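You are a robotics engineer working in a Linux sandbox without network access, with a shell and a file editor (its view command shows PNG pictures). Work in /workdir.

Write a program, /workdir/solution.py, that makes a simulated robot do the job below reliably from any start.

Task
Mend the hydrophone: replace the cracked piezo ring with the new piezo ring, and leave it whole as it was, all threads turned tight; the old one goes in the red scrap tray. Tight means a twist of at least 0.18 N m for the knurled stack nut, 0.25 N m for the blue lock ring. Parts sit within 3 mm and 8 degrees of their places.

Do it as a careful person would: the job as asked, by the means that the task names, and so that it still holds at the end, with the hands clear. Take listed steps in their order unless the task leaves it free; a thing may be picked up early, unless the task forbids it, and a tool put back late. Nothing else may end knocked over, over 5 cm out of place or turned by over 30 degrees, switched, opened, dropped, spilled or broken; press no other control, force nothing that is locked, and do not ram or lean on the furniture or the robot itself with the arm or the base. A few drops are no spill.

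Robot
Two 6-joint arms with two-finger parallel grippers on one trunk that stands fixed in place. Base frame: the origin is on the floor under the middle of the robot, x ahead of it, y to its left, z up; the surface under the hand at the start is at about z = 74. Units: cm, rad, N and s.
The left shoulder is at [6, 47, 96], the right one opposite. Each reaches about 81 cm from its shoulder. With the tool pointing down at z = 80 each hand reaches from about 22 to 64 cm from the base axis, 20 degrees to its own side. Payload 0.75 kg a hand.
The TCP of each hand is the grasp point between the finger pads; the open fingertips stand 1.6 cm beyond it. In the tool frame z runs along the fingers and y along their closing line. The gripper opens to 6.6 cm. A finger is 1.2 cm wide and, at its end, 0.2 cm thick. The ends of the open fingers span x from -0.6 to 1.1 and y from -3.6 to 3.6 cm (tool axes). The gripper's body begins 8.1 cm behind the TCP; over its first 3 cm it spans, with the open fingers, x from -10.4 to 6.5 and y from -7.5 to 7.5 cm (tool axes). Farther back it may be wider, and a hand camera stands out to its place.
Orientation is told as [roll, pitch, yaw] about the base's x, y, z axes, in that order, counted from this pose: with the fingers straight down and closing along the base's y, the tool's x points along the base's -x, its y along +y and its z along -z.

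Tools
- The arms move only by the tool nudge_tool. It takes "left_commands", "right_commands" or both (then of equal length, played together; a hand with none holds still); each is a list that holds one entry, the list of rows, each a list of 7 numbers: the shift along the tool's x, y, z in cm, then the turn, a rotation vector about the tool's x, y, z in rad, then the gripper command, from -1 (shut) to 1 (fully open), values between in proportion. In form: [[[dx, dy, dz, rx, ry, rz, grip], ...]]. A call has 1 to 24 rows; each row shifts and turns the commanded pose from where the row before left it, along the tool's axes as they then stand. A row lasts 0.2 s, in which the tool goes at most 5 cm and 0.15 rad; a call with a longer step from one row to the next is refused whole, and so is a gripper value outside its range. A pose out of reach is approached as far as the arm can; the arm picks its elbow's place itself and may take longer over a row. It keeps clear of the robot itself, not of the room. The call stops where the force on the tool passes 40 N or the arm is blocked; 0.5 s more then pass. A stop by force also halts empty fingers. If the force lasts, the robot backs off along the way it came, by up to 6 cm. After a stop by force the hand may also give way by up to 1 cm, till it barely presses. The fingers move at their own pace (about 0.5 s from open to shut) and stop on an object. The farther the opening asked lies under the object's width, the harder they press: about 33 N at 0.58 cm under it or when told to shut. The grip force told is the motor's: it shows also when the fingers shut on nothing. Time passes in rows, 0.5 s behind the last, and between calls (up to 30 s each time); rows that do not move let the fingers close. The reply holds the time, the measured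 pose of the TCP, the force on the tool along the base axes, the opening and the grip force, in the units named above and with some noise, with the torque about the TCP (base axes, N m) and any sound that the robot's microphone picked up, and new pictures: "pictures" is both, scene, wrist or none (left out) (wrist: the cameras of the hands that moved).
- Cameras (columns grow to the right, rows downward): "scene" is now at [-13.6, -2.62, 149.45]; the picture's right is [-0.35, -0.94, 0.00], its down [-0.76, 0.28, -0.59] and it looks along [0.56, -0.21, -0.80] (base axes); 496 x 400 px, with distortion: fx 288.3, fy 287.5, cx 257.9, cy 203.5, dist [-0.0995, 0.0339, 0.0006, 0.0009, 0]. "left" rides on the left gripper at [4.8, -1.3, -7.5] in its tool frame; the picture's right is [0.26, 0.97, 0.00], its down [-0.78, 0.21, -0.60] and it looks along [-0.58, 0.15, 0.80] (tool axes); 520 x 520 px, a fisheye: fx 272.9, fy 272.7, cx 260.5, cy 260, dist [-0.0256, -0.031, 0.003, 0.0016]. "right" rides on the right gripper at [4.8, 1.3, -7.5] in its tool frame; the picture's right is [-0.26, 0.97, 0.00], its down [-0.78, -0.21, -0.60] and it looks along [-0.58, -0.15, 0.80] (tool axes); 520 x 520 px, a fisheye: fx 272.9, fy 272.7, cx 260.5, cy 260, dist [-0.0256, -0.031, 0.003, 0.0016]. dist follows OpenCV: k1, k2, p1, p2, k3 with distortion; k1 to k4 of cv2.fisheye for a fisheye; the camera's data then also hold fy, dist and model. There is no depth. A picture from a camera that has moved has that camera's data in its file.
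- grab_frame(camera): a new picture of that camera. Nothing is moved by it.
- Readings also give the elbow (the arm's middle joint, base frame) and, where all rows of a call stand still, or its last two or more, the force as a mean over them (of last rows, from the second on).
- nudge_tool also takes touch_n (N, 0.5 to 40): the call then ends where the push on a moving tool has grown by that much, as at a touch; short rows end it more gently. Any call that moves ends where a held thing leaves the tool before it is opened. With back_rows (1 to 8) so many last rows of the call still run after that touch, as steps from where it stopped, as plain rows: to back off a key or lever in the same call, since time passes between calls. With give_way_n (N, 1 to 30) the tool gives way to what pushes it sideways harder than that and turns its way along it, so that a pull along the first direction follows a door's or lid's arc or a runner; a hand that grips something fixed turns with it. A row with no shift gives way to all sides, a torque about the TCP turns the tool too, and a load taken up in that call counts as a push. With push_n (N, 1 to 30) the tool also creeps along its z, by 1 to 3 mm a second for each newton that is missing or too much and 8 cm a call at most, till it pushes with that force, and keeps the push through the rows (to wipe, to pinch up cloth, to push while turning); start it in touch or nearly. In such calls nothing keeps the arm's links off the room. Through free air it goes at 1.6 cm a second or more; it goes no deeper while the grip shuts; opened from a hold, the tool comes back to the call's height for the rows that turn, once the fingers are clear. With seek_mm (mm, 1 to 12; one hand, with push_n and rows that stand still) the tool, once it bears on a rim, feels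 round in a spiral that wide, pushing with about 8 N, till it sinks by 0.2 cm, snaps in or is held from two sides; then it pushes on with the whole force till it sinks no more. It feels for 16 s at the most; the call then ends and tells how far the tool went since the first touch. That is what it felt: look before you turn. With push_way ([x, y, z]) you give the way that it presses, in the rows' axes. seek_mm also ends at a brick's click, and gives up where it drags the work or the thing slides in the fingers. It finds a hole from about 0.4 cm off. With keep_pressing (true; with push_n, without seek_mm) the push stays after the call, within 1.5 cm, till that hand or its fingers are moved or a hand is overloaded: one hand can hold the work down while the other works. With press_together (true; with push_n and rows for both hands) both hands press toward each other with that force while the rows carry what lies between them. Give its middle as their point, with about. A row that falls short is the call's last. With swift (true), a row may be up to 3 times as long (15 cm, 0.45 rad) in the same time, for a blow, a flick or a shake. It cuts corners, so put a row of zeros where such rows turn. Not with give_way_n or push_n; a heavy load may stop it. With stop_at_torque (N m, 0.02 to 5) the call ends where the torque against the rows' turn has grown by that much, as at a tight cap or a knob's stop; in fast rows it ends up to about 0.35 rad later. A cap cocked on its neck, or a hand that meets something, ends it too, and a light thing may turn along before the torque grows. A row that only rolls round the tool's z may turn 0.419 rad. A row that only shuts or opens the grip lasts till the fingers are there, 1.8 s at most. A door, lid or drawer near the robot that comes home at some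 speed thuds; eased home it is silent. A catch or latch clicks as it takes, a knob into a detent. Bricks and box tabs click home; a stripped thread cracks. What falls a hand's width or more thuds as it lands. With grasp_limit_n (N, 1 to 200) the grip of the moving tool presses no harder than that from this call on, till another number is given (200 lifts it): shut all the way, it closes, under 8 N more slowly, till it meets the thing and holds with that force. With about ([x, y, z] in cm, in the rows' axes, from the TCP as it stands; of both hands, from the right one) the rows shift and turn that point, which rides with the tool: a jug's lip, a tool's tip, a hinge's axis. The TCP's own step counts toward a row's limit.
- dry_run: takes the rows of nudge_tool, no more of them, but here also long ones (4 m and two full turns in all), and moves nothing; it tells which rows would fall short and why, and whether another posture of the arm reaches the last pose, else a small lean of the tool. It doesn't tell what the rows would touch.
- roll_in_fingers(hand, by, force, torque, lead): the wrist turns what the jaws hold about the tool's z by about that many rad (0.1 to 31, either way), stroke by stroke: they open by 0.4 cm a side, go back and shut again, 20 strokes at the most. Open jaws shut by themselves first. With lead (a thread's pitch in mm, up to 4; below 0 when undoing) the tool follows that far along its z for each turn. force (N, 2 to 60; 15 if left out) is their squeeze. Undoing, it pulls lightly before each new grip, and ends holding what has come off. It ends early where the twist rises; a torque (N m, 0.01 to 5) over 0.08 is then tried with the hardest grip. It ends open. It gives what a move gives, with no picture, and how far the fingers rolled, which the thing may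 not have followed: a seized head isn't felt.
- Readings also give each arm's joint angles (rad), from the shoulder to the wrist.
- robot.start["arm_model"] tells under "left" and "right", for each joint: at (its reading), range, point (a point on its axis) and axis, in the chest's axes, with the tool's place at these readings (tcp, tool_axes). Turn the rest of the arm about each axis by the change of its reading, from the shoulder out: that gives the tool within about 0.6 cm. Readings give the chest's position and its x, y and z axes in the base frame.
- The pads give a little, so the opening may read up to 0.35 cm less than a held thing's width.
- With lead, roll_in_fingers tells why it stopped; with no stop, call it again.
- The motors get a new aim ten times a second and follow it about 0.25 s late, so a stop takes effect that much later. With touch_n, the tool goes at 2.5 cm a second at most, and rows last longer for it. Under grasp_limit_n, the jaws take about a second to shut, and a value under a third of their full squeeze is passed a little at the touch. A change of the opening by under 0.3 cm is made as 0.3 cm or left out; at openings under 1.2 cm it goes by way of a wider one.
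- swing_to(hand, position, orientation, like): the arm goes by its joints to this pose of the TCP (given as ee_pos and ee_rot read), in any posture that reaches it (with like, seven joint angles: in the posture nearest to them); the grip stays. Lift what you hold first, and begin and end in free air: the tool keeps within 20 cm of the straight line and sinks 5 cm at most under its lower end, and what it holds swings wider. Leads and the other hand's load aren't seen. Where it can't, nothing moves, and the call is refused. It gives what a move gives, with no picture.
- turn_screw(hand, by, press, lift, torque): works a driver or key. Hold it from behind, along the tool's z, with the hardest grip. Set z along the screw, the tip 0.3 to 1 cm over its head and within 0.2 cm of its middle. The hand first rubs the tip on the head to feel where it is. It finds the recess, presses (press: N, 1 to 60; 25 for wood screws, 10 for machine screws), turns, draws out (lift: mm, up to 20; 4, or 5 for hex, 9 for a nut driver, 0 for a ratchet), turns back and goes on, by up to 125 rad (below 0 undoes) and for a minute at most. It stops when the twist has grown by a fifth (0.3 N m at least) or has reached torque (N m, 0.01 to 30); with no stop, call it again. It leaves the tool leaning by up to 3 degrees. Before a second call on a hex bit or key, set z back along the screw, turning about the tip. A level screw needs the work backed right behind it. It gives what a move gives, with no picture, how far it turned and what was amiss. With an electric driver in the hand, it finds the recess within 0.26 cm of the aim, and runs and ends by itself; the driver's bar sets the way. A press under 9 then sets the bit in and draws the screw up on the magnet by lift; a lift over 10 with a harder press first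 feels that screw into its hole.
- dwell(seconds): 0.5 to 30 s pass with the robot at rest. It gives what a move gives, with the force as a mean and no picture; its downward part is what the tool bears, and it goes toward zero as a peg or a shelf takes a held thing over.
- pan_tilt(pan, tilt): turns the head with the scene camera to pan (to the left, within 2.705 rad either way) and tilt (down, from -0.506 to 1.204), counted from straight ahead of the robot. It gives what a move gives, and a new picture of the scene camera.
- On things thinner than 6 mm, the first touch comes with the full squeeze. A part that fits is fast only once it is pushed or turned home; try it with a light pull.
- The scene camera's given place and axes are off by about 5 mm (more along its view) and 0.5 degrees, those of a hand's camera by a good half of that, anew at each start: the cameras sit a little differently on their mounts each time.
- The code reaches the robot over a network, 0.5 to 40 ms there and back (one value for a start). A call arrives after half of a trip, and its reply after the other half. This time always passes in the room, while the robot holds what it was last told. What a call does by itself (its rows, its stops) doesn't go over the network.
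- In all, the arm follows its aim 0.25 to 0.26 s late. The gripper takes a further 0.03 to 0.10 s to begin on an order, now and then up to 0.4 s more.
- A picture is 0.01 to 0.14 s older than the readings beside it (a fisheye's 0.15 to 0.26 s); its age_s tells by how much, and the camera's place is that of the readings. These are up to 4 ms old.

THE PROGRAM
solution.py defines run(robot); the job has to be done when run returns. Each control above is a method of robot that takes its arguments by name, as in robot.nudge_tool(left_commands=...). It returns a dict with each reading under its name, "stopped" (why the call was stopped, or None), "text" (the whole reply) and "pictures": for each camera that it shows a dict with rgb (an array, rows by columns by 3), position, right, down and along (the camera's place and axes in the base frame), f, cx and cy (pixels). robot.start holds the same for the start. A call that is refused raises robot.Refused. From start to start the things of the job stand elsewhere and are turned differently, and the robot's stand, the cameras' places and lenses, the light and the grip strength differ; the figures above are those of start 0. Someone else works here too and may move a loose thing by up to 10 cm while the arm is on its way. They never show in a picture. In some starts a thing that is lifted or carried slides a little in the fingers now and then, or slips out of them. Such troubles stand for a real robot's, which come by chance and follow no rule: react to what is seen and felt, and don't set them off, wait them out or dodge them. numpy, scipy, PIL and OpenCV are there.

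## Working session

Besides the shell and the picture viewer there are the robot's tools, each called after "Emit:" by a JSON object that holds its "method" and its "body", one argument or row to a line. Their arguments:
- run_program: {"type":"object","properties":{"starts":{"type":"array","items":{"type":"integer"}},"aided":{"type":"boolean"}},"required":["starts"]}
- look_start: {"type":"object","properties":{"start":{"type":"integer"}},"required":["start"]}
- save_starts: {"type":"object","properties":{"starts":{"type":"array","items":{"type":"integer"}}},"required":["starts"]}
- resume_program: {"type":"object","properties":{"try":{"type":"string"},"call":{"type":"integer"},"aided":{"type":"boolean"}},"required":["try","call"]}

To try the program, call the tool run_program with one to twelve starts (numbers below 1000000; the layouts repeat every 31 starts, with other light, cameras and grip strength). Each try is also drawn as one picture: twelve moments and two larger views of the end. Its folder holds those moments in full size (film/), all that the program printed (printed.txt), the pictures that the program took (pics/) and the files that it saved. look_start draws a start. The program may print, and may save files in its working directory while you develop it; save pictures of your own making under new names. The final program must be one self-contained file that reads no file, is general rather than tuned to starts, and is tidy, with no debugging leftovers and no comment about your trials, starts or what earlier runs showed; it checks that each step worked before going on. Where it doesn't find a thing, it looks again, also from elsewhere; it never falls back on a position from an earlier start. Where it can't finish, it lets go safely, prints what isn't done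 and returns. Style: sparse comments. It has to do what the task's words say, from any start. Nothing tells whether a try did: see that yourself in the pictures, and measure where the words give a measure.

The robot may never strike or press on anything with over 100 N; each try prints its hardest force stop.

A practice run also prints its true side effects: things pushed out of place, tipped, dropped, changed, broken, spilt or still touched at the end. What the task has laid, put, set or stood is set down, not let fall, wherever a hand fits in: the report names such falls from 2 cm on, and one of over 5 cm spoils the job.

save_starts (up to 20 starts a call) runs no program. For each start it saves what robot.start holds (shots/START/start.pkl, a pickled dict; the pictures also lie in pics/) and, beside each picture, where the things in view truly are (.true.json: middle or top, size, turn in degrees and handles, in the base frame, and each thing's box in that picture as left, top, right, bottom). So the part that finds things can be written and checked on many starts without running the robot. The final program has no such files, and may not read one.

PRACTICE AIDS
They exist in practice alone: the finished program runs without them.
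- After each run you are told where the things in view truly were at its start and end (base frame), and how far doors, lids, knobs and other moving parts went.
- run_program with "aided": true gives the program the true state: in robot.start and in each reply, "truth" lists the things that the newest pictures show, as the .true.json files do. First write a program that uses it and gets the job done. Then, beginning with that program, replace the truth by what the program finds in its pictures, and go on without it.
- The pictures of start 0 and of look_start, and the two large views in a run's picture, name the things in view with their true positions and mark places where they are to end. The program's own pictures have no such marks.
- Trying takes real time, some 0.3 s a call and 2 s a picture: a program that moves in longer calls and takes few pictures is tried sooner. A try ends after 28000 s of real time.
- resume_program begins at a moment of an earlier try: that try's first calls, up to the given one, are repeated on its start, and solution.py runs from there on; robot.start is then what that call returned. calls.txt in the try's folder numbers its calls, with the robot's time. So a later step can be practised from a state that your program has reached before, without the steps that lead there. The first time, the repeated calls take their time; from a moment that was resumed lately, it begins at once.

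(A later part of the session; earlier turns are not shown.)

```bash
cd /workdir; ls src dev; wc -l src/*; cat src/j_job.py src/k_job.py
```

```text
dev:
an1.py
an10.py
an11.py
an12.py
an13.py
an14.py
an15.py
an16.py
an17.py
an18.py
an2.py
an3.py
an4.py
an5.py
an6.py
an7.py
an8.py
an9.py
ba.py
base.py
d.sh
e1.py
e10.py
e11.py
e12.py
e13.py
e14.py
e15.py
e16.py
e17.py
e18.py
e2.py
e3.py
e4.py
e5.py
e6.py
e7.py
e8.py
e9.py
f1.py
f2.py
f3.py
f4.py
f5.py
fits.py
g1.py
g2.py
g3.py
g4.py
g5.py
g6.py
g7.py
hack.py
k1.py
k2.py
k3.py
k4.py
k5.py
k6.py
k7.py
lay.py
lg.py
lib.py
mk.sh
mm.sh
mock.py
mock_old.py
p2.py
p3.py
pics.py
plans.py
plot.py
sum.sh
t1.py
t2.py
t3.py
t4.py
t5.py
t6.py
t7.py
t8.py
t9.py
w1.py
w2.py
w3.py
w4.py
w5.py
w6.py
w7.py
w8.py
w9.py
wrap.py

src:
a_geom.py
b_view.py
c_shape.py
d_arm.py
e_find.py
f_calib.py
g_room.py
h_plan.py
i_part.py
j_job.py
k_job.py
l_job.py
m_job.py
n_main.py
  120 src/a_geom.py
  107 src/b_view.py
  157 src/c_shape.py
  265 src/d_arm.py
  108 src/e_find.py
   68 src/f_calib.py
   62 src/g_room.py
  110 src/h_plan.py
   55 src/i_part.py
  259 src/j_job.py
  346 src/k_job.py
   91 src/l_job.py
  224 src/m_job.py
  116 src/n_main.py
 2088 total


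HEAD_LOOKS = [(0., 0.93), (-0.3, 0.85), (0.2, 1.05)]
# Looks at the cage for calibration: height over it, turn of the hand, distance in front of it.
FIRST_LOOKS = [(7, 0, 0), (7, 1.2, 0), (11, 0.5, 4), (8, -0.5, 3), (6, -1.2, 0)]
ROUND_LOOKS = [(4.5, -2.7, 0), (4.5, -1.35, 0), (10, -0.4, 3), (4.5, 0, 0), (4.5, 1.35, 0), (4.5, 2.7, 0)]
# The same for the holder: height, turn, distance, lean.
SIDE_LOOKS = [(8, 0, 9, 0.55), (4, 0.3, 7, 0.7), (4, -0.3, 7, 0.6), (6, 0.1, 12, 0.9), (3, 0, 6, 0.77)]


class Bench:
    """Where things are, and how the arms get about between them."""

    def __init__(self, robot):
        self.link = Link(robot)
        self.arms = [Arm(self.link, side) for side in ('left', 'right')]
        self.stack, self.new = hydrophone(), piezo('new piezo ring', None)
        self.lying, self.lost = [], {}
        self.mat = self.tray = self.foot = self.gland = self.worker = self.holder = self.way = self.parallax = None
        self.holding = False

    def things(self, but=None):
        blocks = body_blocks(self.foot, self.gland, self.stack) + tray_walls(self.tray)
        if self.holding:
            blocks += hand_blocks(*hold_pose(self.foot, self.way), 1.2)
        return blocks + [part.block() for part in self.lying if part is not but]

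    def blocks(self, back=0., but=None):
        """All that is in the way. Where a part lies beside the mat, the kits evidently begin further out."""
        y = but.foot[1] if but else 0.
        mat = Mat(self.mat.front, min(self.mat.right, y + 1), max(self.mat.left, y + 0.5))
        return surroundings(mat, back) + self.things(but)

    def rise(self, arm):
        if arm.p[2] < CRUISE - 0.7:
            arm.follow(arm.ascent(CRUISE))

    def go_home(self, arm):
        arm.go(at((30, 40 * np.sign(arm.kin.shoulder[1])), TABLE + 28), tool(0), CRUISE)

    def go(self, arm, p, R, level=CRUISE, haste=1.):
        """The other arm makes way, unless it holds the hydrophone."""
        for other in self.arms:
            if other is not arm and not (self.holding and other is self.holder):
                self.go_home(other)
        arm.go(p, R, level, haste)

    def unhold(self):
        if self.holding:
            arm = self.holder
            self.go_home(self.worker)
            arm.relax()
            arm.open(HOLD_OPENING)
            arm.shift(arm.p - 4.5 * arm.R[:, 2], step=1.5)
            self.holding = False
            self.go_home(arm)

    def nearest_arm(self, point):
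        free = [arm for arm in self.arms if not (self.holding and arm is self.holder)]
        return min(free, key=lambda arm: gap(arm.kin.shoulder, point) + 25 * (not arm.sights))

    def look_at(self, point, height=17.):
        """A view of a place on the bench, from as nearly above it as an arm gets."""
        arm = self.nearest_arm(point)
        for lean in rad(np.arange(0, 61, 10)):
            R = tool(arm.facing(point), lean)
            p = at(point, TABLE) - height / np.cos(lean) * R[:, 2]
            path = np.linspace(at(arm.p, p[2]), p, 12)
            if self.holding and clearance(*hand_balls(path, R, OPENING), self.blocks()).min() < 1.5:
                continue
            if arm.reaches(p, R):
                self.rise(arm)
                arm.opening = OPENING
                self.go(arm, p, R, p[2] if self.holding else CRUISE)
                return arm.look()
        return None

    def circling(self):
        """Views down on the hydrophone from all round, the first from the holder's side."""
        arm = self.worker
        for yaw in self.way + rad([0, 90, -90, 180]) if arm else ():
            p, R = self.foot + (WHOLE.top + 3) * UP - 2 * heading(yaw), tool(yaw)
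            if arm.reaches(p, R):
                arm.opening = OPENING
                self.go(arm, p, R)
                yield arm.look()

    def searching(self, *hints):
        """Views of these places, then round the hydrophone, then of the whole mat."""
        places = [at((x, y), TABLE) for x in (38, 56) for y in np.linspace(self.mat.right + 9, self.mat.left - 9, 3)]
        if self.holding:
            yield from filter(None, map(self.look_at, hints))
            self.unhold()
        yield from filter(None, map(self.look_at, hints))
        yield from self.circling()
        yield from filter(None, map(self.look_at, sorted(places, key=lambda place: gap(place, hints[0]))))

    def survey(self):
        """The mat, the hydrophone and the tray, roughly, from the head; gives that view."""
        for arm in self.arms:
            self.go_home(arm)
        for pan, tilt in HEAD_LOOKS:
            view = View(self.link.call('pan_tilt', pan=pan, tilt=tilt)['pictures']['scene'])
            mat = find_mat(view)
            foot, tray = (find_cage(view, mat), find_tray(view, mat)) if mat else (None, None)
            if foot is not None and tray:
                self.mat, self.foot, self.tray = mat, foot, tray
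                return view
        raise Trouble('the hydrophone and the scrap tray are not both in sight')

    def see_tray(self):
        for view in self.searching(self.tray.middle, self.tray.middle):
            tray = find_tray(view, self.mat)
            if tray and gap(tray.middle, self.tray.middle) < 3.5:
                self.tray = tray
                return
            self.tray = tray or self.tray
        raise Trouble('the scrap tray is not in sight')

    def fits_at(self, view, part, places, toppled=False):
        """The fits of a part at these places that leave room for all else, the best first."""
        side, fits = 1.3 + part.height / 5, []
        for fit in filter(None, (locate(view, part.shape, place, side, 0.8) for place in places)):
            alike = part.height > 2 or marking(view, fit.foot + part.height * fit.axis) in (None, part.mark)
            if alike and abs(fit.foot[2] - TABLE) < 0.085 * norm(fit.foot - view.p):
                fits.append(Fit(at(standing(view, part.shape, fit, TABLE), TABLE), UP, fit.score))
        if toppled and part.shape is not CAGE and all(fit.score < 0.75 for fit in fits):
            fits += filter(None, (locate_toppled(view, part.shape, place, side) for place in places))
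        blocks = self.things(part)[1:] + [box(0, self.mat.front - 1.5, -70, 70, TABLE + 1)]
        fits = [fit for fit in fits if fit.score > 0.45 and clearance(part.middle(fit)[None], 0.8, blocks) > 0]
        return sorted(fits, key=lambda fit: -fit.score)

    def strays(self, view, part, beyond=0.):
        """Places in a view where a part may have got to."""
        return find_strays(view, self.mat, self.things(part), part is self.new, 2.4 if part.height < 2 else 5., beyond)

    def seek(self, part):
        """The fit of a part that has got away. One half hidden by the hydrophone has to do with a doubtful fit."""
        close, doubtful = [self.foot + (3.2 + part.radius) * heading(a) for a in np.arange(10) * TURN / 10], []
        distance = partial(gap, self.lost[part])
        for view in self.searching(self.lost[part]):
            beside = [place for place in self.strays(view, part, 8.) if not over_mat(self.mat, place, 0)]
            places = self.strays(view, part)[:8] + sorted(beside, key=distance)[:3]
            fits = self.fits_at(view, part, places + (close if gap(view.p, self.foot) < 15 else []), toppled=True)
            doubtful += [fit for fit in fits if fit.axis[2] > 0.7 and over_mat(self.mat, fit.foot, 0)]
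            for fit in sorted(fits, key=lambda fit: distance(fit.foot) / 100 - fit.score)[:2]:
                closer = self.look_at(part.middle(fit), 15.)
                found = closer and self.fits_at(closer, part, [part.middle(fit)], toppled=True)
                if found and found[0].score > 0.65:
                    return found[0]
        if not doubtful:
            raise Trouble(f'the {part.name} is not in sight')
        return max(doubtful, key=lambda fit: fit.score)

    def notice_moved(self, view, load):
        """True if a lying part that should show in the view, past the hand's load, is found elsewhere in it."""
        for part in self.lying:
            foot, top = part.foot, part.foot + part.height * UP
            sight = np.linspace(top, view.p, 60)
            rim = top + part.radius * np.array([heading(a) for a in range(7)])
            if view.sees(rim).all() and norm(sight - load, axis=1).min() > 3.5:
                if clearance(sight, 0.7, self.things(part)) > 0 and not locate(view, part.shape, foot, 1., 0.8):
                    fits = self.fits_at(view, part, [p for p in self.strays(view, part) if gap(p, foot) < 15][:8])
                    if fits and fits[0].score > 0.6 and gap(fits[0].foot, foot) > 1.5:
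                        part.foot = fits[0].foot
                        return True
        return False

    def calibrate(self, arm, poses):
        """Look at the cage from these poses and fit the arm to what it saw; gives the hydrophone's foot, or None."""
        views, foot, before, arm.opening = [], None, arm.offset, OPENING
        for p, R in poses:
            self.go(arm, p, R)
            views.append(arm.look())
        if arm.mount_score < 0.8:
            fit_mount(arm, views)
        arm.sights.append([])
        for wide in (True, False, False):
            arm.sights[-1] = []
            for view in map(arm.posed, views):
                guess = find_cage(view, self.mat) if wide else foot
                fit = guess is not None and locate(view, WHOLE, guess, *((3, 1.6, 0.14) if wide else (0.8, 0.6, 0.04)))
                if fit:
                    arm.sights[-1].append((view.motors, (fit.foot + WHOLE.top * fit.axis - view.p) @ view.R))
            if len(arm.sights[-1]) < 3:
                break
            foot, misses = fit_joints(arm)
            if not wide and (misses < 2).sum() >= max(4, len(views) - 1):
                return foot, [arm.posed(view) for view in views]
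        arm.sights.pop()
        arm.offset = before
        return None, views

    def top_poses(self, arm, looks):
        facing = arm.facing(self.foot)
        for height, turn, distance in looks:
            p, R = self.foot + (WHOLE.top + height) * UP - distance * heading(facing + turn), tool(facing + turn)
            nearer = (p - back * heading(facing) for back in range(40))
            yield next(p for p in nearer if arm.reaches(p, R)), R

    def calibrate_from_above(self, arm, looks):
        for _ in range(3):
            foot, views = self.calibrate(arm, self.top_poses(arm, looks))
            if foot is not None:
                self.foot = foot
                return views
            tray = self.tray
            self.survey()
            self.tray = tray
        raise Trouble('the hydrophone could not be measured')

    def side_poses(self):
        poses = [(self.foot + (WHOLE.top + height) * UP - distance * heading(self.way + turn),
                  flipped(self.way + turn, lean)) for height, turn, distance, lean in SIDE_LOOKS]
        return [(p, R) for p, R in poses
                if self.holder.reaches(p, R) and clearance(*hand_balls(p, R, OPENING), self.blocks()) > 2]

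    def see_hydrophone(self, view):
        """Renew the place of the hydrophone, whatever is left on it, from a view."""
        tall = self.stack and self.stack[-1].height > 2
        shape, seat = (self.stack[-1].shape, self.stack[-1].seat) if tall else (flange(self.stack), 0.)
        fit = locate(view, shape, self.foot + seat * UP, 2.5, 0.5)
        if not fit or fit.score < 0.45:
            raise Trouble('the hydrophone is not where it was')
        self.foot = at(standing(view, shape, fit, TABLE + seat), TABLE)

    def see_gland(self):
        """The way that the cable gland points, or None."""
        for view in self.circling():
            self.see_hydrophone(view)
            gland = find_gland([view], self.foot)
            if gland is not None:
                return gland
        return None

    def calibrate_holder(self):
        """Fit the holder to looks from above and from its side, and turn its frame into line with the worker's."""
        arm = self.holder
        if not arm.sights:
            self.calibrate(arm, self.top_poses(arm, FIRST_LOOKS))
        foot = self.calibrate(arm, self.side_poses())[0]
        if foot is None or gap(foot, self.foot) > 4.5:
            raise Trouble('the holding hand could not measure the hydrophone')
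        turn = arm.facing(self.foot) - arm.facing(foot)
        arm.offset[0] += turn * arm.kin.axes[0][2]
        self.parallax = arm.kin.shoulder + rotation(turn * UP) @ (foot - arm.kin.shoulder) - self.foot

    def find_all(self):
        scene = self.survey()
        hints = find_strays(scene, self.mat, body_blocks(self.foot) + [tray_block(self.tray)], True)
        self.calibrate_from_above(self.nearest_arm(self.foot), FIRST_LOOKS)
        self.see_tray()
        for view in self.searching(*hints[:3], self.foot):
            places = find_strays(view, self.mat, body_blocks(self.foot) + [tray_block(self.tray)], True)[:5]
            fits = self.fits_at(view, self.new, [place for place in places if gap(place, view.p) < 45])
            if fits:
                self.new.foot, self.lying = fits[0].foot, [self.new]
                return
        raise Trouble('the new piezo ring is not in sight')


GLAND_WIDTHS = (0.98, 1.7)
BODY_WIDTHS = (4.6, 5.5)
# Ways to take a toppled part: heading toward its top (1) or its foot (-1), and the leans to pick it up and put it down.
CAP_TIPS = [(-1, 50, -40), (1, -45, 45), *[(way, lean, lean) for lean in (0, 20, -20, 40, -40) for way in (-1, 1)]]
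DISC_TIPS = [(way, *leans) for leans in ((15, -35), (0, 45), (-20, 30), (30, -20), (45, -5)) for way in (-1, 1)]


class Handling(Bench):
    """Moving the whole hydrophone and loose parts."""

    def __init__(self, robot):
        super().__init__(robot)
        self.plan = self.origin = self.first_gland = self.held = None
< truncated lines 400-428 >
...e('the hydrophone is out of reach')
        hold = self.take_body(arm, R)
        way = arm.line(route[1] + hold, R, 0.6)
        arm.follow(way + arm.line(route[2] + hold, R, 0.6, way[-1]))
        self.let_body_go(arm, hold)

    def swivel(self, by):
        arm, yaw = self.worker, self.worker.facing(self.foot) - by / 2
        hold = self.take_body(arm, tool(yaw))
        arm.follow(arm.orbit(self.foot + hold, yaw, by, 0.13))
        self.let_body_go(arm, hold)

    def choose_station(self):
        while True:
            self.plan = make_plan(self.arms, self.mat, self.foot, self.tray, self.new.foot)
            self.worker, self.holder, self.way = self.plan.worker, self.plan.holder, self.plan.heading
            if self.plan.mover.sights:
                break
            self.calibrate_from_above(self.plan.mover, FIRST_LOOKS)
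        self.origin = self.foot if self.origin is None else self.origin
        for part, spot in zip([*self.stack[::-1], self.new], self.plan.spots):
            part.spot = spot

    def align(self, gland, shift, turn):
        """Slide and turn the hydrophone till it stands as planned, within this shift and turn."""
        station, wanted = self.plan.station, self.plan.heading + np.pi
        for _ in range(4):
            if gap(self.foot, station) > shift:
                self.drag(self.worker, np.linspace(self.foot, station, 3))
            elif gland is not None and abs(wrap(wanted - gland)) > turn:
                self.swivel(wrap(wanted - gland))
            else:
                break
            gland, shift = self.see_gland(), max(shift, 1.7)
        if gland is None or abs(wrap(wanted - gland)) > turn + 0.06 or gap(self.foot, station) > shift + 0.3:
            raise Trouble('the hydrophone does not stand as planned')
        self.gland, self.way = gland, wrap(gland + np.pi)

    def bring_to_station(self):
        """Slide the hydrophone to where both hands reach it, with its cable gland toward the holder."""
        arm = self.worker
        if gap(self.foot, self.plan.station) > 0.7:
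            self.drag(self.plan.mover, self.plan.route)
        looks = ROUND_LOOKS if arm.sights else FIRST_LOOKS[1:] + ROUND_LOOKS
        gland = find_gland(self.calibrate_from_above(arm, looks), self.foot)
        self.first_gland = gland if self.first_gland is None else self.first_gland
        self.align(gland, 1.3, 0.09)
        self.calibrate_holder()

    def stage(self, part, room):
        """Bring a part over if the working hand could not get it while the other one holds the hydrophone."""
        holder = hand_blocks(*hold_pose(self.foot, self.way), HOLD_OPENING)
        blocks = self.blocks(part.foot[0] + 3, part) + holder
        if best_pose(self.worker, part.foot + part.grip, 0., blocks, part.opening)[0] < room:
            self.carry(part)

    def put_back(self):
        """Return the hydrophone to where it stood."""
        if abs(wrap(self.first_gland - self.gland)) > 0.25:
            self.swivel(wrap(self.first_gland - self.gland))
            self.gland = self.first_gland
        route = drag_route(self.plan.mover, self.foot, self.origin, [tray_block(self.tray)], 0.3)
        if route and gap(self.foot, self.origin) > 2:
            self.drag(self.plan.mover, route)

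    def in_the_way(self, part):
        """True if a part lies where the hydrophone or the holding hand belongs."""
        station = self.plan.station
        if gap(self.foot, station) > 2.2 and gap(part.foot, station) < 4.2 + part.radius:
            return True
        return clearance(*hand_balls(*hold_pose(self.foot, self.way), HOLD_OPENING), [part.block()]) < 1

    def hold(self):
        """Pinch the cable gland, so that the body can neither turn nor lift."""
        if self.holder.width < GLAND_WIDTHS[0]:
            self.unhold()
        for _ in range(4):
            if self.holding:
                return
            for part in self.lying[:]:
                if self.in_the_way(part):
                    self.carry(part)
            self.align(self.see_gland(), 2.2, 0.25)
            self.pinch()
        if not self.holding:
            raise Trouble('the cable gland could not be gripped')

    def pinch(self):
        arm, foot = self.holder, self.foot + self.parallax
        p, R = hold_pose(foot, self.way)
        arm.opening = HOLD_OPENING
        self.go(arm, p - 4.5 * R[:, 2], R)
        for slack in (0.3, 0.35, 0.5):
            arm.settle(p - 2 * R[:, 2], R, 0.2)
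            arm.settle(p, R, 0.25, tries=3)
            if norm(arm.p - p) < slack:
                self.holding = arm.grip(200, *GLAND_WIDTHS)
                break
        arm.least_width = -1.
        arm.relax()
        if not self.holding:
            arm.open(HOLD_OPENING)
            arm.shift(p - 4.5 * R[:, 2], R)

    def close_on(self, arm, part, p, R, top):
        """Come down past a level and shut the fingers at p; true if they then hold the part."""
        arm.land(p, R, top, np.array([0.22, 0.22, 0.1 + 0.1 * min(part.height, 2)]))
        if not arm.grip(part.force, part.width - 0.3, part.width + 0.3):
            arm.open(part.opening)
            return False
        part.hang, self.held = (part.foot - arm.p) @ arm.R * [1, 0, 1], (arm, part)
        return True

    def grasp(self, arm, part, R):
        """Shut the fingers on a part that has just been seen. Leaning ones reach further and stay higher."""
        p = part.foot + part.grip + 0.4 * at(R[:, 2], norm(R[:2, 2]))
        return self.close_on(arm, part, p, R, part.foot[2] + part.height)

    def let_go(self):
        arm, part = self.held
        arm.open(part.opening)
        self.held = None

    def pick(self, arm, part, R):
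        """Take a lying part; false if it was not where it was thought to be."""
        arm.opening = part.opening
        for side in (2.2, 1.):
            self.go(arm, part.foot + (part.height + 3.5) * UP, R)
            view = arm.look()
            fit = locate(view, part.shape, part.foot, side, 0.8)
            if not fit:
                self.regain(part, part.foot)
                return False
            off, part.foot = norm(fit.foot - part.foot), standing(view, part.shape, fit, TABLE, 0.3)
            if off < 1.2:
                break
        self.notice_moved(view, part.foot)
        room = clearance(*hand_balls(part.foot + part.grip, R, part.opening), self.things(part))
        if room < -0.3 or not self.grasp(arm, part, R):
            return False
        self.lying.remove(part)
        return True

    def bring(self, foot, R):
        """Take the held part over everything else to where its foot is at this point."""
        arm, part = self.held
        self.go(arm, foot - R @ part.hang, R, CRUISE - 0.5 - part.hang @ R[2], 0.6 if part.height > 2 else 1.)

    def lay(self, spot, R):
        arm, part = self.held
        p = spot - R @ part.hang
        self.bring(spot + (1.5 + part.skirt) * UP, R)
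        arm.settle(p + (1.5 + part.skirt) * UP, R, 0.5)
        arm.shift(p - 0.3 * UP, R, 0.6)
        part.foot = at(arm.p + arm.R @ part.hang, spot[2])
        arm.relax()
        self.let_go()
        self.lying.append(part)
        self.rise(arm)

    def free_spot(self, part, room=1.3):
        """The part's own spot, or the nearest place that will do if something has got there."""
        blocks = self.blocks(but=part) + [tray_block(self.tray)] + hand_blocks(*hold_pose(self.foot, self.way), 1.2)
        blocks += [post(self.plan.station, 4.2, TABLE + 1)]
        places = part.spot + np.array([(x, y, 0) for x in range(-30, 31, 2) for y in range(-30, 31, 2)])
        places = places[over_mat(self.mat, places, 2) & (clearance(places[:, None], part.radius, blocks) > room)
                        & (norm((places - self.worker.kin.shoulder)[:, :2], axis=1) < 56.5)]
        for place in sorted(places, key=lambda place: gap(place, part.spot)):
            if best_pose(self.worker, place + part.grip, 0., blocks, part.opening)[0] > 0.3:
                return place
        raise Trouble(f'there is no room for the {part.name}')

    def passage(self, part, *points):
        """An arm and its orientations to take a part between points, or (None, None)."""
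        arms = [self.worker] if self.holding else [self.worker, self.holder]
        blocks = self.blocks(max(p[0] + (8 if p[2] > TABLE else 3) for p in points), part)
        return best_poses(arms, [p + part.grip for p in points], blocks, part.opening)

    def relay(self, part, spot):
        """A free place from which the other arm can take the part on."""
        places = np.array([at((x, y), TABLE) for x in np.arange(26, 52, 3.) for y in np.arange(-18, 19, 3.)])
        blocks = self.blocks(but=part) + [tray_block(self.tray)]
        places = places[over_mat(self.mat, places, 4) & (clearance(places[:, None], 3, blocks) > 1.5)]
        for place in sorted(places, key=lambda p: max(gap(p, arm.kin.shoulder) for arm in self.arms))[:40]:
            if self.passage(part, part.foot, place)[0] and self.passage(part, place, spot)[0]:
                return place
        raise Trouble(f'the {part.name} cannot be handed over')

    def make_room(self, part):
        """Take away the tall thing that keeps the hands from a part."""
        for other in sorted(self.lying, key=lambda other: gap(other.foot, part.foot)):
            if other is not part and other.height > 2 and gap(other.foot, part.foot) < gap(self.foot, part.foot):
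                self.carry(other, self.free_spot(other, 3.5))
                return
        if gap(self.foot, part.foot) > 12:
            raise Trouble(f'the {part.name} is out of reach')
        goals = self.foot + 4 * np.array([heading(bearing(self.foot - part.foot) + a) for a in np.linspace(-1, 1, 9)])
        blocks = [tray_block(self.tray)] + [other.block() for other in self.lying]
        self.drag(self.worker, np.linspace(self.foot, goals[np.argmax(clearance(goals[:, None], 4.2, blocks))], 3))

    def carry(self, part, spot=None):
        """Take a lying part to a spot, or else to a free one, by whichever arms get there."""
        for _ in range(8):
            goal = end = self.free_spot(part) if spot is None else spot
            arm, poses = self.passage(part, part.foot, goal)
            if not arm and self.holding:
                self.unhold()
                continue
            if not arm and not self.passage(part, part.foot)[0]:
                self.make_room(part)
                continue
            if not arm:
                goal = self.relay(part, end)
                arm, poses = self.passage(part, part.foot, goal)
            if self.pick(arm, part, poses[0]):
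                self.lay(goal, poses[1])
                if goal is end:
                    return
        raise Trouble(f'the {part.name} could not be moved')

    def tipping(self, part, axis):
        """An arm, a spot and two orientations that set a toppled part right, or lay it where that can be done."""
        def fits(place, yaw, lean):
            R = tool(yaw, rad(lean))
            p = at(place, TABLE + part.radius) + 0.6 * R[:, 2]
            return clearance(*hand_balls(p, R, part.opening), blocks) > 0 and arm.reaches(p, R, CRUISE + 3)

        blocks = self.blocks(part.foot[0] + 5, part)
        spots = np.array([at((x, y), TABLE) for x in np.arange(30, 52, 3.) for y in np.arange(-40, 30, 3.)])
        spots = spots[over_mat(self.mat, spots, 6)]
        room = np.minimum(clearance(spots[:, None], 0, blocks + [tray_block(self.tray)]), 9)
        for (way, first, last), arm in product(CAP_TIPS if part.height > 2 else DISC_TIPS, (self.worker, self.holder)):
            if fits(part.foot, bearing(way * axis), first):
                merit = room - 0.3 * np.abs(norm((spots - arm.kin.shoulder)[:, :2], axis=1) - 50)
                for spot, swing in product(spots[np.argsort(-merit)[:12]], rad([50, -50, 130, -130, 90, -90])):
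                    yaw = arm.facing(spot) + swing
                    if fits(spot, yaw, last) and (first != last or fits(spot, yaw + (way > 0) * np.pi, CAP_TIPS[0][1])):
                        return arm, spot, tool(bearing(way * axis), rad(first)), tool(yaw, rad(last))
        return None, None, None, None

    def set_right(self, part, axis):
        """Take a toppled part across its middle and tip it; false if no hand gets at it."""
        arm, spot, R, tipped = self.tipping(part, axis)
        if not arm:
            return False
        arm.opening = part.opening
        self.go(arm, part.foot + (2 * part.radius + 3) * UP, R)
        fit = locate_toppled(arm.look(), part.shape, part.foot, 1.8)
        if fit:
            part.foot = part.middle(fit)
            if self.close_on(arm, part, part.foot + part.radius * UP + 0.6 * R[:, 2], R, TABLE + 2 * part.radius):
                self.lying.remove(part)
                axis = tipped @ (axis @ R)
                lowest = part.radius * norm(axis[:2]) + part.height / 2 * abs(axis[2])
                part.hang += part.radius * R[2] - lowest * tipped[2]
                self.lay(spot, tipped)
        return True

    def lose(self, part, place):
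        self.stack, self.lying = ([other for other in parts if other is not part] for parts in (self.stack, self.lying))
        self.lost[part], part.askew = place, False

    def regain(self, part, place):
        """Find a part that has got away from a place, and set it right if it lies on its side."""
        for _ in range(6):
            self.lose(part, place)
            fit = self.seek(part)
            del self.lost[part]
            self.lying.append(part)
            if fit.axis[2] > 0.7:
                part.foot = fit.foot
                return
            part.foot = part.middle(fit)
            self.unhold()
            if not self.set_right(part, unit(fit.axis * [1, 1, 0])):
                self.make_room(part)
            place = part.foot
        raise Trouble(f'the {part.name} lies on its side')

    def park(self, part):
        """Lay down the part that the upright working hand holds."""
        for _ in range(3):
            spot = self.free_spot(part)
            R = best_pose(self.worker, spot + part.grip, 0., self.blocks(), part.opening)[1]
            if not self.lying:
                break
            self.bring(at(spot, CRUISE - 0.5), R)
            if not self.notice_moved(self.worker.look(), self.worker.p + R @ (part.hang + part.height / 2 * DOWN[2])):
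                break
        self.lay(spot, R)

    def fetch(self, part):
        """Take a lying part in the upright working hand."""
        for _ in range(5):
            if not self.holding:
                self.stage(part, 0.1)
            self.hold()
            R = best_pose(self.worker, part.foot + part.grip, 0., self.blocks(but=part), part.opening)[1]
            if R is None:
                self.carry(part)
            elif self.pick(self.worker, part, R):
                return
        raise Trouble(f'the {part.name} could not be picked up')
```

```bash
cd /workdir; cat src/l_job.py src/m_job.py src/n_main.py; cat /tmp/sub.py; cat dev/mk.sh
```

```text
class Turning(Handling):
    """Working the threads of the nut and the lock ring."""

    def __init__(self, robot):
        super().__init__(robot)
        self.idle_twists = [0.15]

    @property
    def square(self):
        """The yaw at which the working hand is clear of the holding one at any height."""
        ahead = self.worker.facing(self.foot)
        return ahead + wrap(self.way + np.pi - ahead)

    @property
    def yaw(self):
        ahead = self.worker.facing(self.foot)
        return ahead + wrap(bearing(-self.worker.R[:, 0]) - ahead)

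    def window(self, thread):
        middle, half = (self.square, 0.55) if thread is RING_THREAD else (self.worker.facing(self.foot), 2.5)
        return middle - half, middle + half

    def turn(self, part, way, **options):
        """Follow a way whose last stretch turns the part; true if it is stopped."""
        reply = self.worker.follow(way, may_stop='stop_at_torque' in options, **options)
        if self.holder.width < GLAND_WIDTHS[0]:
            raise Trouble('the cable gland slipped out of the holding hand')
        if not part.thread.widths[0] < self.worker.width < part.thread.widths[1]:
            raise Trouble(f'the {part.name} slipped while it was turned')
        return bool(reply['stopped'])

    def stroke(self, part, first, last, step, **options):
        """Take hold of a threaded part with the hand at one yaw and turn it to another; true if it is stopped."""
        arm, thread, yaw = self.worker, part.thread, self.yaw
        p = self.foot + (thread.level + thread.pitch * np.clip(part.undone, 0, thread.turns)) * UP
        arm.opening, arm.least_width = min(OPENING, thread.widths[1] + 1.2), -1.
        if arm.p[2] > p[2] + 1:
            arm.land(p, tool(yaw), p[2] + 0.9, 0.3)
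        starting = last < first and part.undone > thread.turns - 0.6
        back = arm.orbit(p, yaw, first - yaw, 0.42)
        forth = arm.orbit(p - 0.4 * starting * UP, first, last - first, step, thread.pitch * (last - first) / TURN,
                          back[-1])
        if thread is RING_THREAD and not options and norm(arm.p - p) < 0.45:
            stopped = self.turn(part, [*back, back[-1], 0., *forth], swift=True, grasp_limit_n=200)
        else:
            arm.follow(back, swift=True)
            arm.settle(p, tool(first), np.array([0.25, 0.25, 0.25 if part.undone > 2 else 0.17]), tries=3)
            if norm(arm.p - p) > 0.7 or not arm.grip(200, *thread.widths):
                raise Trouble(f'the {part.name} could not be gripped to turn it')
            stopped = self.turn(part, forth, swift=step > 0.14, **options)
        part.undone += (self.yaw - first) / TURN
        return stopped

    def unscrew(self, part, turns):
        first, last = self.window(part.thread)
        count = int(np.ceil(turns * TURN / (last - first)))
        for _ in range(count):
            self.stroke(part, last - turns * TURN / count, last, 0.13 if part.undone < 0.1 else 0.38)

    def twist(self, part):
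        """Turn the gripped part on by little steps; true if it takes its twist on top of the wrist's friction."""
        arm, twists = self.worker, []
        p, yaw = arm.p, self.yaw
        for by in 0.03 * np.arange(1, 15):
            self.turn(part, arm.line(p, tool(yaw - by), 1.))
            twists = [*twists[-1:], arm.twist - np.median(self.idle_twists)]
            if len(twists) > 1 and min(twists) > part.thread.twist + 0.1 or by > 0.15 and max(twists) < 0.07:
                break
        part.undone += (self.yaw - yaw) / TURN
        return np.mean(twists) > part.thread.twist + 0.03

    def tighten(self, part):
        """Run the thread down till it is tight. One that is tight far too soon, or never, is askew."""
        last, first = self.window(part.thread)
        stops = 0
        while part.undone > -1.5 and stops < 4:
            near = part.undone < (first - last) / TURN + 0.2
            if not self.stroke(part, first, last, 0.13 if near else 0.33, stop_at_torque=0.1):
                self.idle_twists.append(self.worker.twist)
            elif not self.twist(part):
                stops += 1
            elif part.undone > 1.3:
                break
            else:
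                part.undone = 0.
                self.worker.open(min(OPENING, part.thread.widths[1] + 1.2))
                return
        part.undone, part.askew = 0., True
        raise Trouble(f'the {part.name} does not get tight where it should')


AIM = np.array([0.12, 0.12, 0.3])


class Assembly(Turning):
    """Taking the hydrophone apart and putting it together again."""

    def see_top(self, part):
        """Look at the hydrophone from above; true if the part sits on top of it."""
        arm, level = self.worker, TABLE + part.seat
        arm.opening = max(arm.opening, part.opening)
        for height, turn in ((2.5, 0), (4, 0.5), (3, -0.5)):
            p = self.foot + (max(STUD_TOP, part.seat + part.height) + height) * UP
            self.go(arm, p, tool(self.square + turn))
            view = arm.look()
            fit = locate(view, part.shape, at(self.foot, level), 1.5 if turn else 1., 0.8 if part.thread else 0.4)
            loose = part.undone or part.askew
            if fit and -0.9 < fit.foot[2] - level < (1.1 if loose else 0.9):
                part.foot = standing(view, part.shape, fit, level, 0.45 if loose or part.height > 2 else 1.)
                self.foot = at(part.foot, TABLE)
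                return True
        return False

    def on_top(self, part):
        """True if a part sits on top of the hydrophone. A tall one is seen there; discs look alike, and are felt."""
        if part.height > 2:
            return self.see_top(part)
        arm, R = self.worker, tool(self.square)
        arm.opening = OPENING
        self.go(arm, self.foot + (STUD_TOP + 3) * UP, R)
        if not self.holding:
            self.see_hydrophone(arm.look())
        arm.opening, part.foot = part.opening, self.foot + part.seat * UP
        felt = self.close_on(arm, part, part.foot + 0.6 * part.height * UP, R, TABLE + STUD_TOP + 0.7)
        if felt:
            self.let_go()
        self.rise(arm)
        return felt

    def comes_up(self, pull):
        """Pull on what is gripped, by aiming that far above it; true if it gives."""
        arm, p = self.worker, self.worker.p
        reply = arm.shift(p + pull * UP, step=0.4)
        if arm.p[2] - p[2] > 0.45 * pull or reply.get('heard') == 'pop':
            return True
        arm.relax()
        return False

    def lift_clear(self, part):
        arm, top = self.worker, TABLE + (CAP_TOP if part.shape is CAGE else STUD_TOP)
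        level = max(top + 1 + part.skirt + part.hang[2], arm.p[2] + 0.5)
        arm.shift(at(self.foot, level) - arm.R @ part.hang * [1, 1, 0], step=0.8)

    def take_off(self, part):
        if part not in self.stack:
            return
        self.hold()
        arm = self.worker
        if not self.see_top(part):
            raise Trouble(f'the {part.name} is not in sight')
        if part.thread:
            self.unscrew(part, max(0.7, part.thread.turns + 0.35 - part.undone))
        if part.thread is NUT_THREAD:
            part.hang, self.held = part.grip, (arm, part)
        else:
            if part.thread:
                arm.open()
                arm.shift(self.foot + (WHOLE.top - 1) * UP, tool(self.square))
            if not self.grasp(arm, part, tool(self.square)):
                raise Trouble(f'the {part.name} could not be gripped')
        if not any(map(self.comes_up, (2., 2.7, 3.3) if part.shape is CAP else (1.3,))):
            raise Trouble(f'the {part.name} does not come off')
        self.stack.remove(part)
        part.askew = False
        self.lift_clear(part)
        self.park(part)

    def find_cracked(self):
        """The cracked ring is the darker of the two, seen from the side by both hands."""
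        arm, rings, contrast = self.worker, (self.stack[0], self.stack[2]), 0.
        self.hold()
        if not self.see_top(self.stack[-1]):
            raise Trouble('the stack is not in sight')
        self.go(arm, self.foot + (STUD_TOP + 2.5) * UP - 3.5 * heading(self.square), tool(self.square))
        for view, foot in ((arm.look(), self.foot), (self.holder.look(), self.foot + self.parallax)):
            side = foot + 1.42 * np.array([heading(bearing(view.p - foot) + a) for a in np.linspace(-0.8, 0.8, 17)])
            X = np.array([side + (ring.seat + 0.6) * UP for ring in rings])
            seen = view.sees(X).all(0)
            if seen.sum() > 5:
                lower, upper = np.median(view.sample(view.image, view.project(X[:, seen])).mean(-1), 1)
                contrast += np.log((lower + 5) / (upper + 5))
        if abs(contrast) < 0.15:
            raise Trouble('the two piezo rings look alike')
        return rings[int(contrast > 0)]

    def line_up(self, part):
        """See the held part beside the hydrophone's top; gives that top and the pose that sets the part upright."""
        arm, tall = self.worker, part.height > 2
        shape, seat = (self.stack[-1].shape, self.stack[-1].seat) if tall else (flange(self.stack), 0.)
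        level = max(STUD_TOP, seat + shape.top)
        inward = np.sign(self.square - arm.facing(self.foot))
        for turn in np.arange(0.45 * tall, 1.5, 0.3):
            yaw = self.window(part.thread)[1] if part.thread is NUT_THREAD else self.square + inward * turn
            beside = self.foot + (level + 1.8 + part.skirt) * UP + (part.radius + 1.8) * heading(yaw)
            if arm.reaches(at(beside, CRUISE) + part.grip, tool(yaw)):
                break
        self.bring(beside, tool(yaw))
        view, axis = arm.look(), UP
        foot = arm.p + arm.R @ part.hang
        held = locate(view, part.shape, foot, 0.6, 0.4, 0.12)
        base = locate(view, shape, self.foot + seat * UP, 0.8, 0.3)
        if held:
            lean = held.axis - UP
            axis = unit(UP + lean * max(0, 1 - 0.1 / (part.height * norm(lean) + 1e-6)))
            foot = standing(view, part.shape, held, foot[2], 0.35) + part.height * (UP - axis)
            part.hang = (foot - arm.p) @ arm.R
        if base:
            self.foot = at(standing(view, shape, base, TABLE + seat), TABLE)
        return self.foot + level * UP, upright(axis).T @ arm.R

    def wiggle(self, p, R, radius):
        """Bear down at p while spiralling outward, so that a hole that was just missed is found."""
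        arm, p = self.worker, p - 0.2 * UP
        way = arm.line(p, R, 0.3)
        for r in radius * np.sqrt(np.linspace(0, 1, int(300 * radius ** 2))[1:]):
            way += arm.line(p + r * heading(r * TURN / 0.11), R, 1., way[-1])
        arm.follow(arm.pressing(way, 3.5))

    def lower(self, part, top, R):
        """Let the held part down from the hydrophone's top; gives how far above its seat it ends."""
        arm, stride = self.worker, 0.7
        seated = at(top, TABLE + part.seat) - R @ part.hang
        above = top[2] + part.skirt - TABLE - part.seat
        arm.settle(seated + (above + 0.5) * UP, R, AIM, tries=3)
        while above > 0.3:
            aim = max(above - stride, -0.5)
            arm.shift(seated + aim * UP, R, 0.4)
            above, stride = arm.p[2] - seated[2], 1.3
            if above > max(aim + 0.45, 0.3):
                self.wiggle(seated + above * UP, R, 0.3)
                if arm.p[2] - seated[2] > above - 0.25:
                    break
                seated, above = at(arm.p, seated[2]), arm.p[2] - seated[2]
        return arm.p[2] - seated[2]

    def press_home(self):
        """Push what is gripped down firmly; true if it then stands a light pull."""
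        arm = self.worker
        for force in (27, 33):
            p, R = arm.p, arm.R
            for depth in np.arange(1.6, 5, 0.6):
                if arm.shift(p - depth * UP, R, 0.5, may_stop=True)['stopped'] or arm.push > force:
                    break
            arm.shift(arm.p, R, 1.)
            if not self.comes_up(0.5):
                return True
        return False

    def start_nut(self, part, top, R):
        """Find the stud with the nut and give it its first stroke; true if it then stands a pull."""
        arm = self.worker
        last, first = self.window(part.thread)
        p = top - R @ part.hang
        arm.settle(p + 0.5 * UP, R, 0.75 * AIM)
        self.wiggle(p - 0.1 * UP, R, 0.27)
        way = arm.orbit(at((p + arm.p) / 2, arm.p[2] - 0.15), first, last - first, 0.25, -0.08)
        self.turn(part, arm.pressing(way, 2), swift=True, stop_at_torque=0.15)
        part.undone += (self.yaw - first) / TURN
        return not self.comes_up(1.1)

    def set_on(self, part):
        """Fetch a part and seat it, or start it on its thread."""
        self.fetch(part)
        for _ in range(4):
            top, R = self.line_up(part)
            part.undone = part.thread.turns if part.thread else 0.
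            if part.thread is NUT_THREAD:
                seated = self.start_nut(part, top, R)
            elif part.shape is CAP:
                seated = self.lower(part, top, R) < 1 and self.press_home()
            else:
                seated = self.lower(part, top, R) < 0.45
            if seated:
                self.stack.append(part)
                self.let_go()
                return
            self.lift_clear(part)
        raise Trouble(f'the {part.name} does not go on')

    def put_on(self, part):
        if part.askew:
            self.take_off(part)
        if part not in self.stack:
            self.set_on(part)
        else:
            self.hold()
            if not self.on_top(part):
                self.lose(part, self.foot)
                raise Trouble(f'the {part.name} has fallen off')
            self.see_top(part)
        if part.thread:
            self.tighten(part)
        if not self.see_top(part) and not self.on_top(part):
            raise Trouble(f'the {part.name} does not sit in its place')

    def tray_spot(self, part):
        """The middle of the tray's floor, or the nearest point in the tray that a hand gets to."""
        shifts = [np.array([x, y, z]) for z in (0, 0.6, 1.2) for x in (0, -1.5, 1.5, -3, 3) for y in (0, -1.5, 1.5)]
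        for shift in sorted(shifts, key=lambda shift: norm(shift * [1, 1, 4])):
            spot = self.tray.middle + TRAY_FLOOR * UP + rotation(self.tray.angle * UP) @ shift
            if self.passage(part, spot)[0]:
                return spot
        raise Trouble('the scrap tray is out of reach')

    def scrap(self, part):
        self.see_tray()
        part.opening = part.width + 1.2
        self.carry(part, self.tray_spot(part))
        part.foot[2] = TABLE + TRAY_FLOOR
        view = self.look_at(part.foot)
        tray, fit = find_tray(view, self.mat) or self.tray, locate(view, part.shape, part.foot, 2., 0.8)
        if not fit or clearance(at(fit.foot, TABLE)[None], 0, [tray_block(tray)]) > 0:
            raise Trouble(f'the {part.name} does not lie in the tray')


class Job(Assembly):
    """The steps in their order, each tried again if it fails."""

    def __init__(self, robot):
        super().__init__(robot)
        self.parts, self.cracked = self.stack[:], None
        self.undone = ['the new piezo ring is not fitted', 'the hydrophone is not closed and tight',
                       'the cracked ring is not in the scrap tray']

    def set_up(self):
        self.unhold()
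        self.lying, self.gland = [], None
        self.find_all()
        self.choose_station()
        self.bring_to_station()
        self.stage(self.new, 1.2)
        self.hold()

    def free_hands(self):
        """Lay down what is carried and lift the hands clear; gives a part that has slipped out, and where."""
        arm, part = self.held or (None, None)
        place = arm and arm.p
        if part and part not in self.stack and arm.width > part.width - 0.6:
            if gap(arm.p, self.foot) < 1.5 and not self.comes_up(1.3):
                self.stack.append(part)
                part.askew = not part.thread
            else:
                arm.shift(arm.p + max(0.5, CRUISE - arm.p[2] - part.hang @ arm.R[2]) * UP, step=1.)
                self.park(part) if arm is self.worker else self.lay(part.foot, arm.R)
            part = None
        self.held = None
        for arm in self.arms:
            if not (self.holding and arm is self.holder):
                arm.relax()
                arm.open(min(OPENING, max(arm.opening, arm.width + 1.7)))
                self.rise(arm)
        return part, place

    def fell_back(self, part):
        """True if a lost part has come down on the hydrophone, where it is then taken to sit askew."""
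        tall = part.height > 2
        if tall or part.seat and abs(part.seat - stack_top(self.stack)) < 0.1:
            part.askew = gap(self.lost[part], self.foot) < (3 if tall else 10)
            part.askew = part.askew and self.on_top(part)
        return part.askew

    def recover(self, trouble):
        """Empty the hands, let the hydrophone stand up straight, and find what has been dropped."""
        part, place = self.free_hands()
        if not isinstance(trouble, Dropped):
            self.unhold()
        if part:
            self.lose(part, place)
        for part in list(self.lost):
            if self.fell_back(part):
                del self.lost[part]
                self.stack.append(part)
            else:
                self.regain(part, self.lost[part])

    def attempt(self, step, *arguments):
        last = None
        for _ in range(6):
            try:
                if last:
                    print(f'Trying again: {last}.')
                    self.recover(last)
                return step(*arguments)
            except (Trouble, ValueError, cv2.error) as trouble:
                last = trouble
        raise last

    def open_up(self):
        for part in self.parts[:-3:-1]:
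            self.attempt(self.take_off, part)
        self.cracked = self.attempt(self.find_cracked)
        self.new.seat, self.cracked.mark = self.cracked.seat, 'cracks'
        for part in self.stack[self.stack.index(self.cracked):][::-1]:
            self.attempt(self.take_off, part)

    def close_up(self):
        self.attempt(self.put_on, self.new)
        self.undone.pop(0)
        for part in self.parts[self.parts.index(self.cracked) + 1:]:
            self.attempt(self.put_on, part)
        self.undone.pop(0)

    def clear_away(self):
        self.attempt(self.unhold)
        try:
            self.attempt(self.scrap, self.cracked)
            self.undone.pop(0)
        finally:
            self.attempt(self.put_back)

    def withdraw(self):
        for step in (self.free_hands, self.unhold, *(partial(self.go_home, arm) for arm in self.arms)):
            try:
                step()
            except Trouble as trouble:
                print(f'While letting go: {trouble}.')


def run(robot):
    job = Job(robot)
    try:
        job.attempt(job.set_up)
        job.open_up()
        job.close_up()
        job.clear_away()
    except Exception as trouble:
        print(f'Stopped: {trouble}.')
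    job.withdraw()
    print('Not done: ' + '; '.join(job.undone) + '.' if job.undone else 'The hydrophone is mended.')
def path(f): return '/workdir/' + f if '/' in f else '/workdir/src/' + f + '.py'
def sub(f, a, b, n=1):
    f = path(f); s = open(f).read(); assert s.count(a) == n, (f, a, s.count(a)); open(f, 'w').write(s.replace(a, b))
def between(f, a, b, new):
    f = path(f); s = open(f).read(); i = s.index(a); j = s.index(b, i); open(f, 'w').write(s[:i] + new + s[j:])
#!/bin/bash
cd /workdir; if [ -n "$1" ]; then cat src/*.py dev/wrap.py dev/$1.py > solution.py; else cat src/*.py > solution.py; fi; python -c "exec(open('/workdir/solution.py').read().replace(\"open('dbg.txt', 'w')\",'None'))" && wc -l solution.py
```

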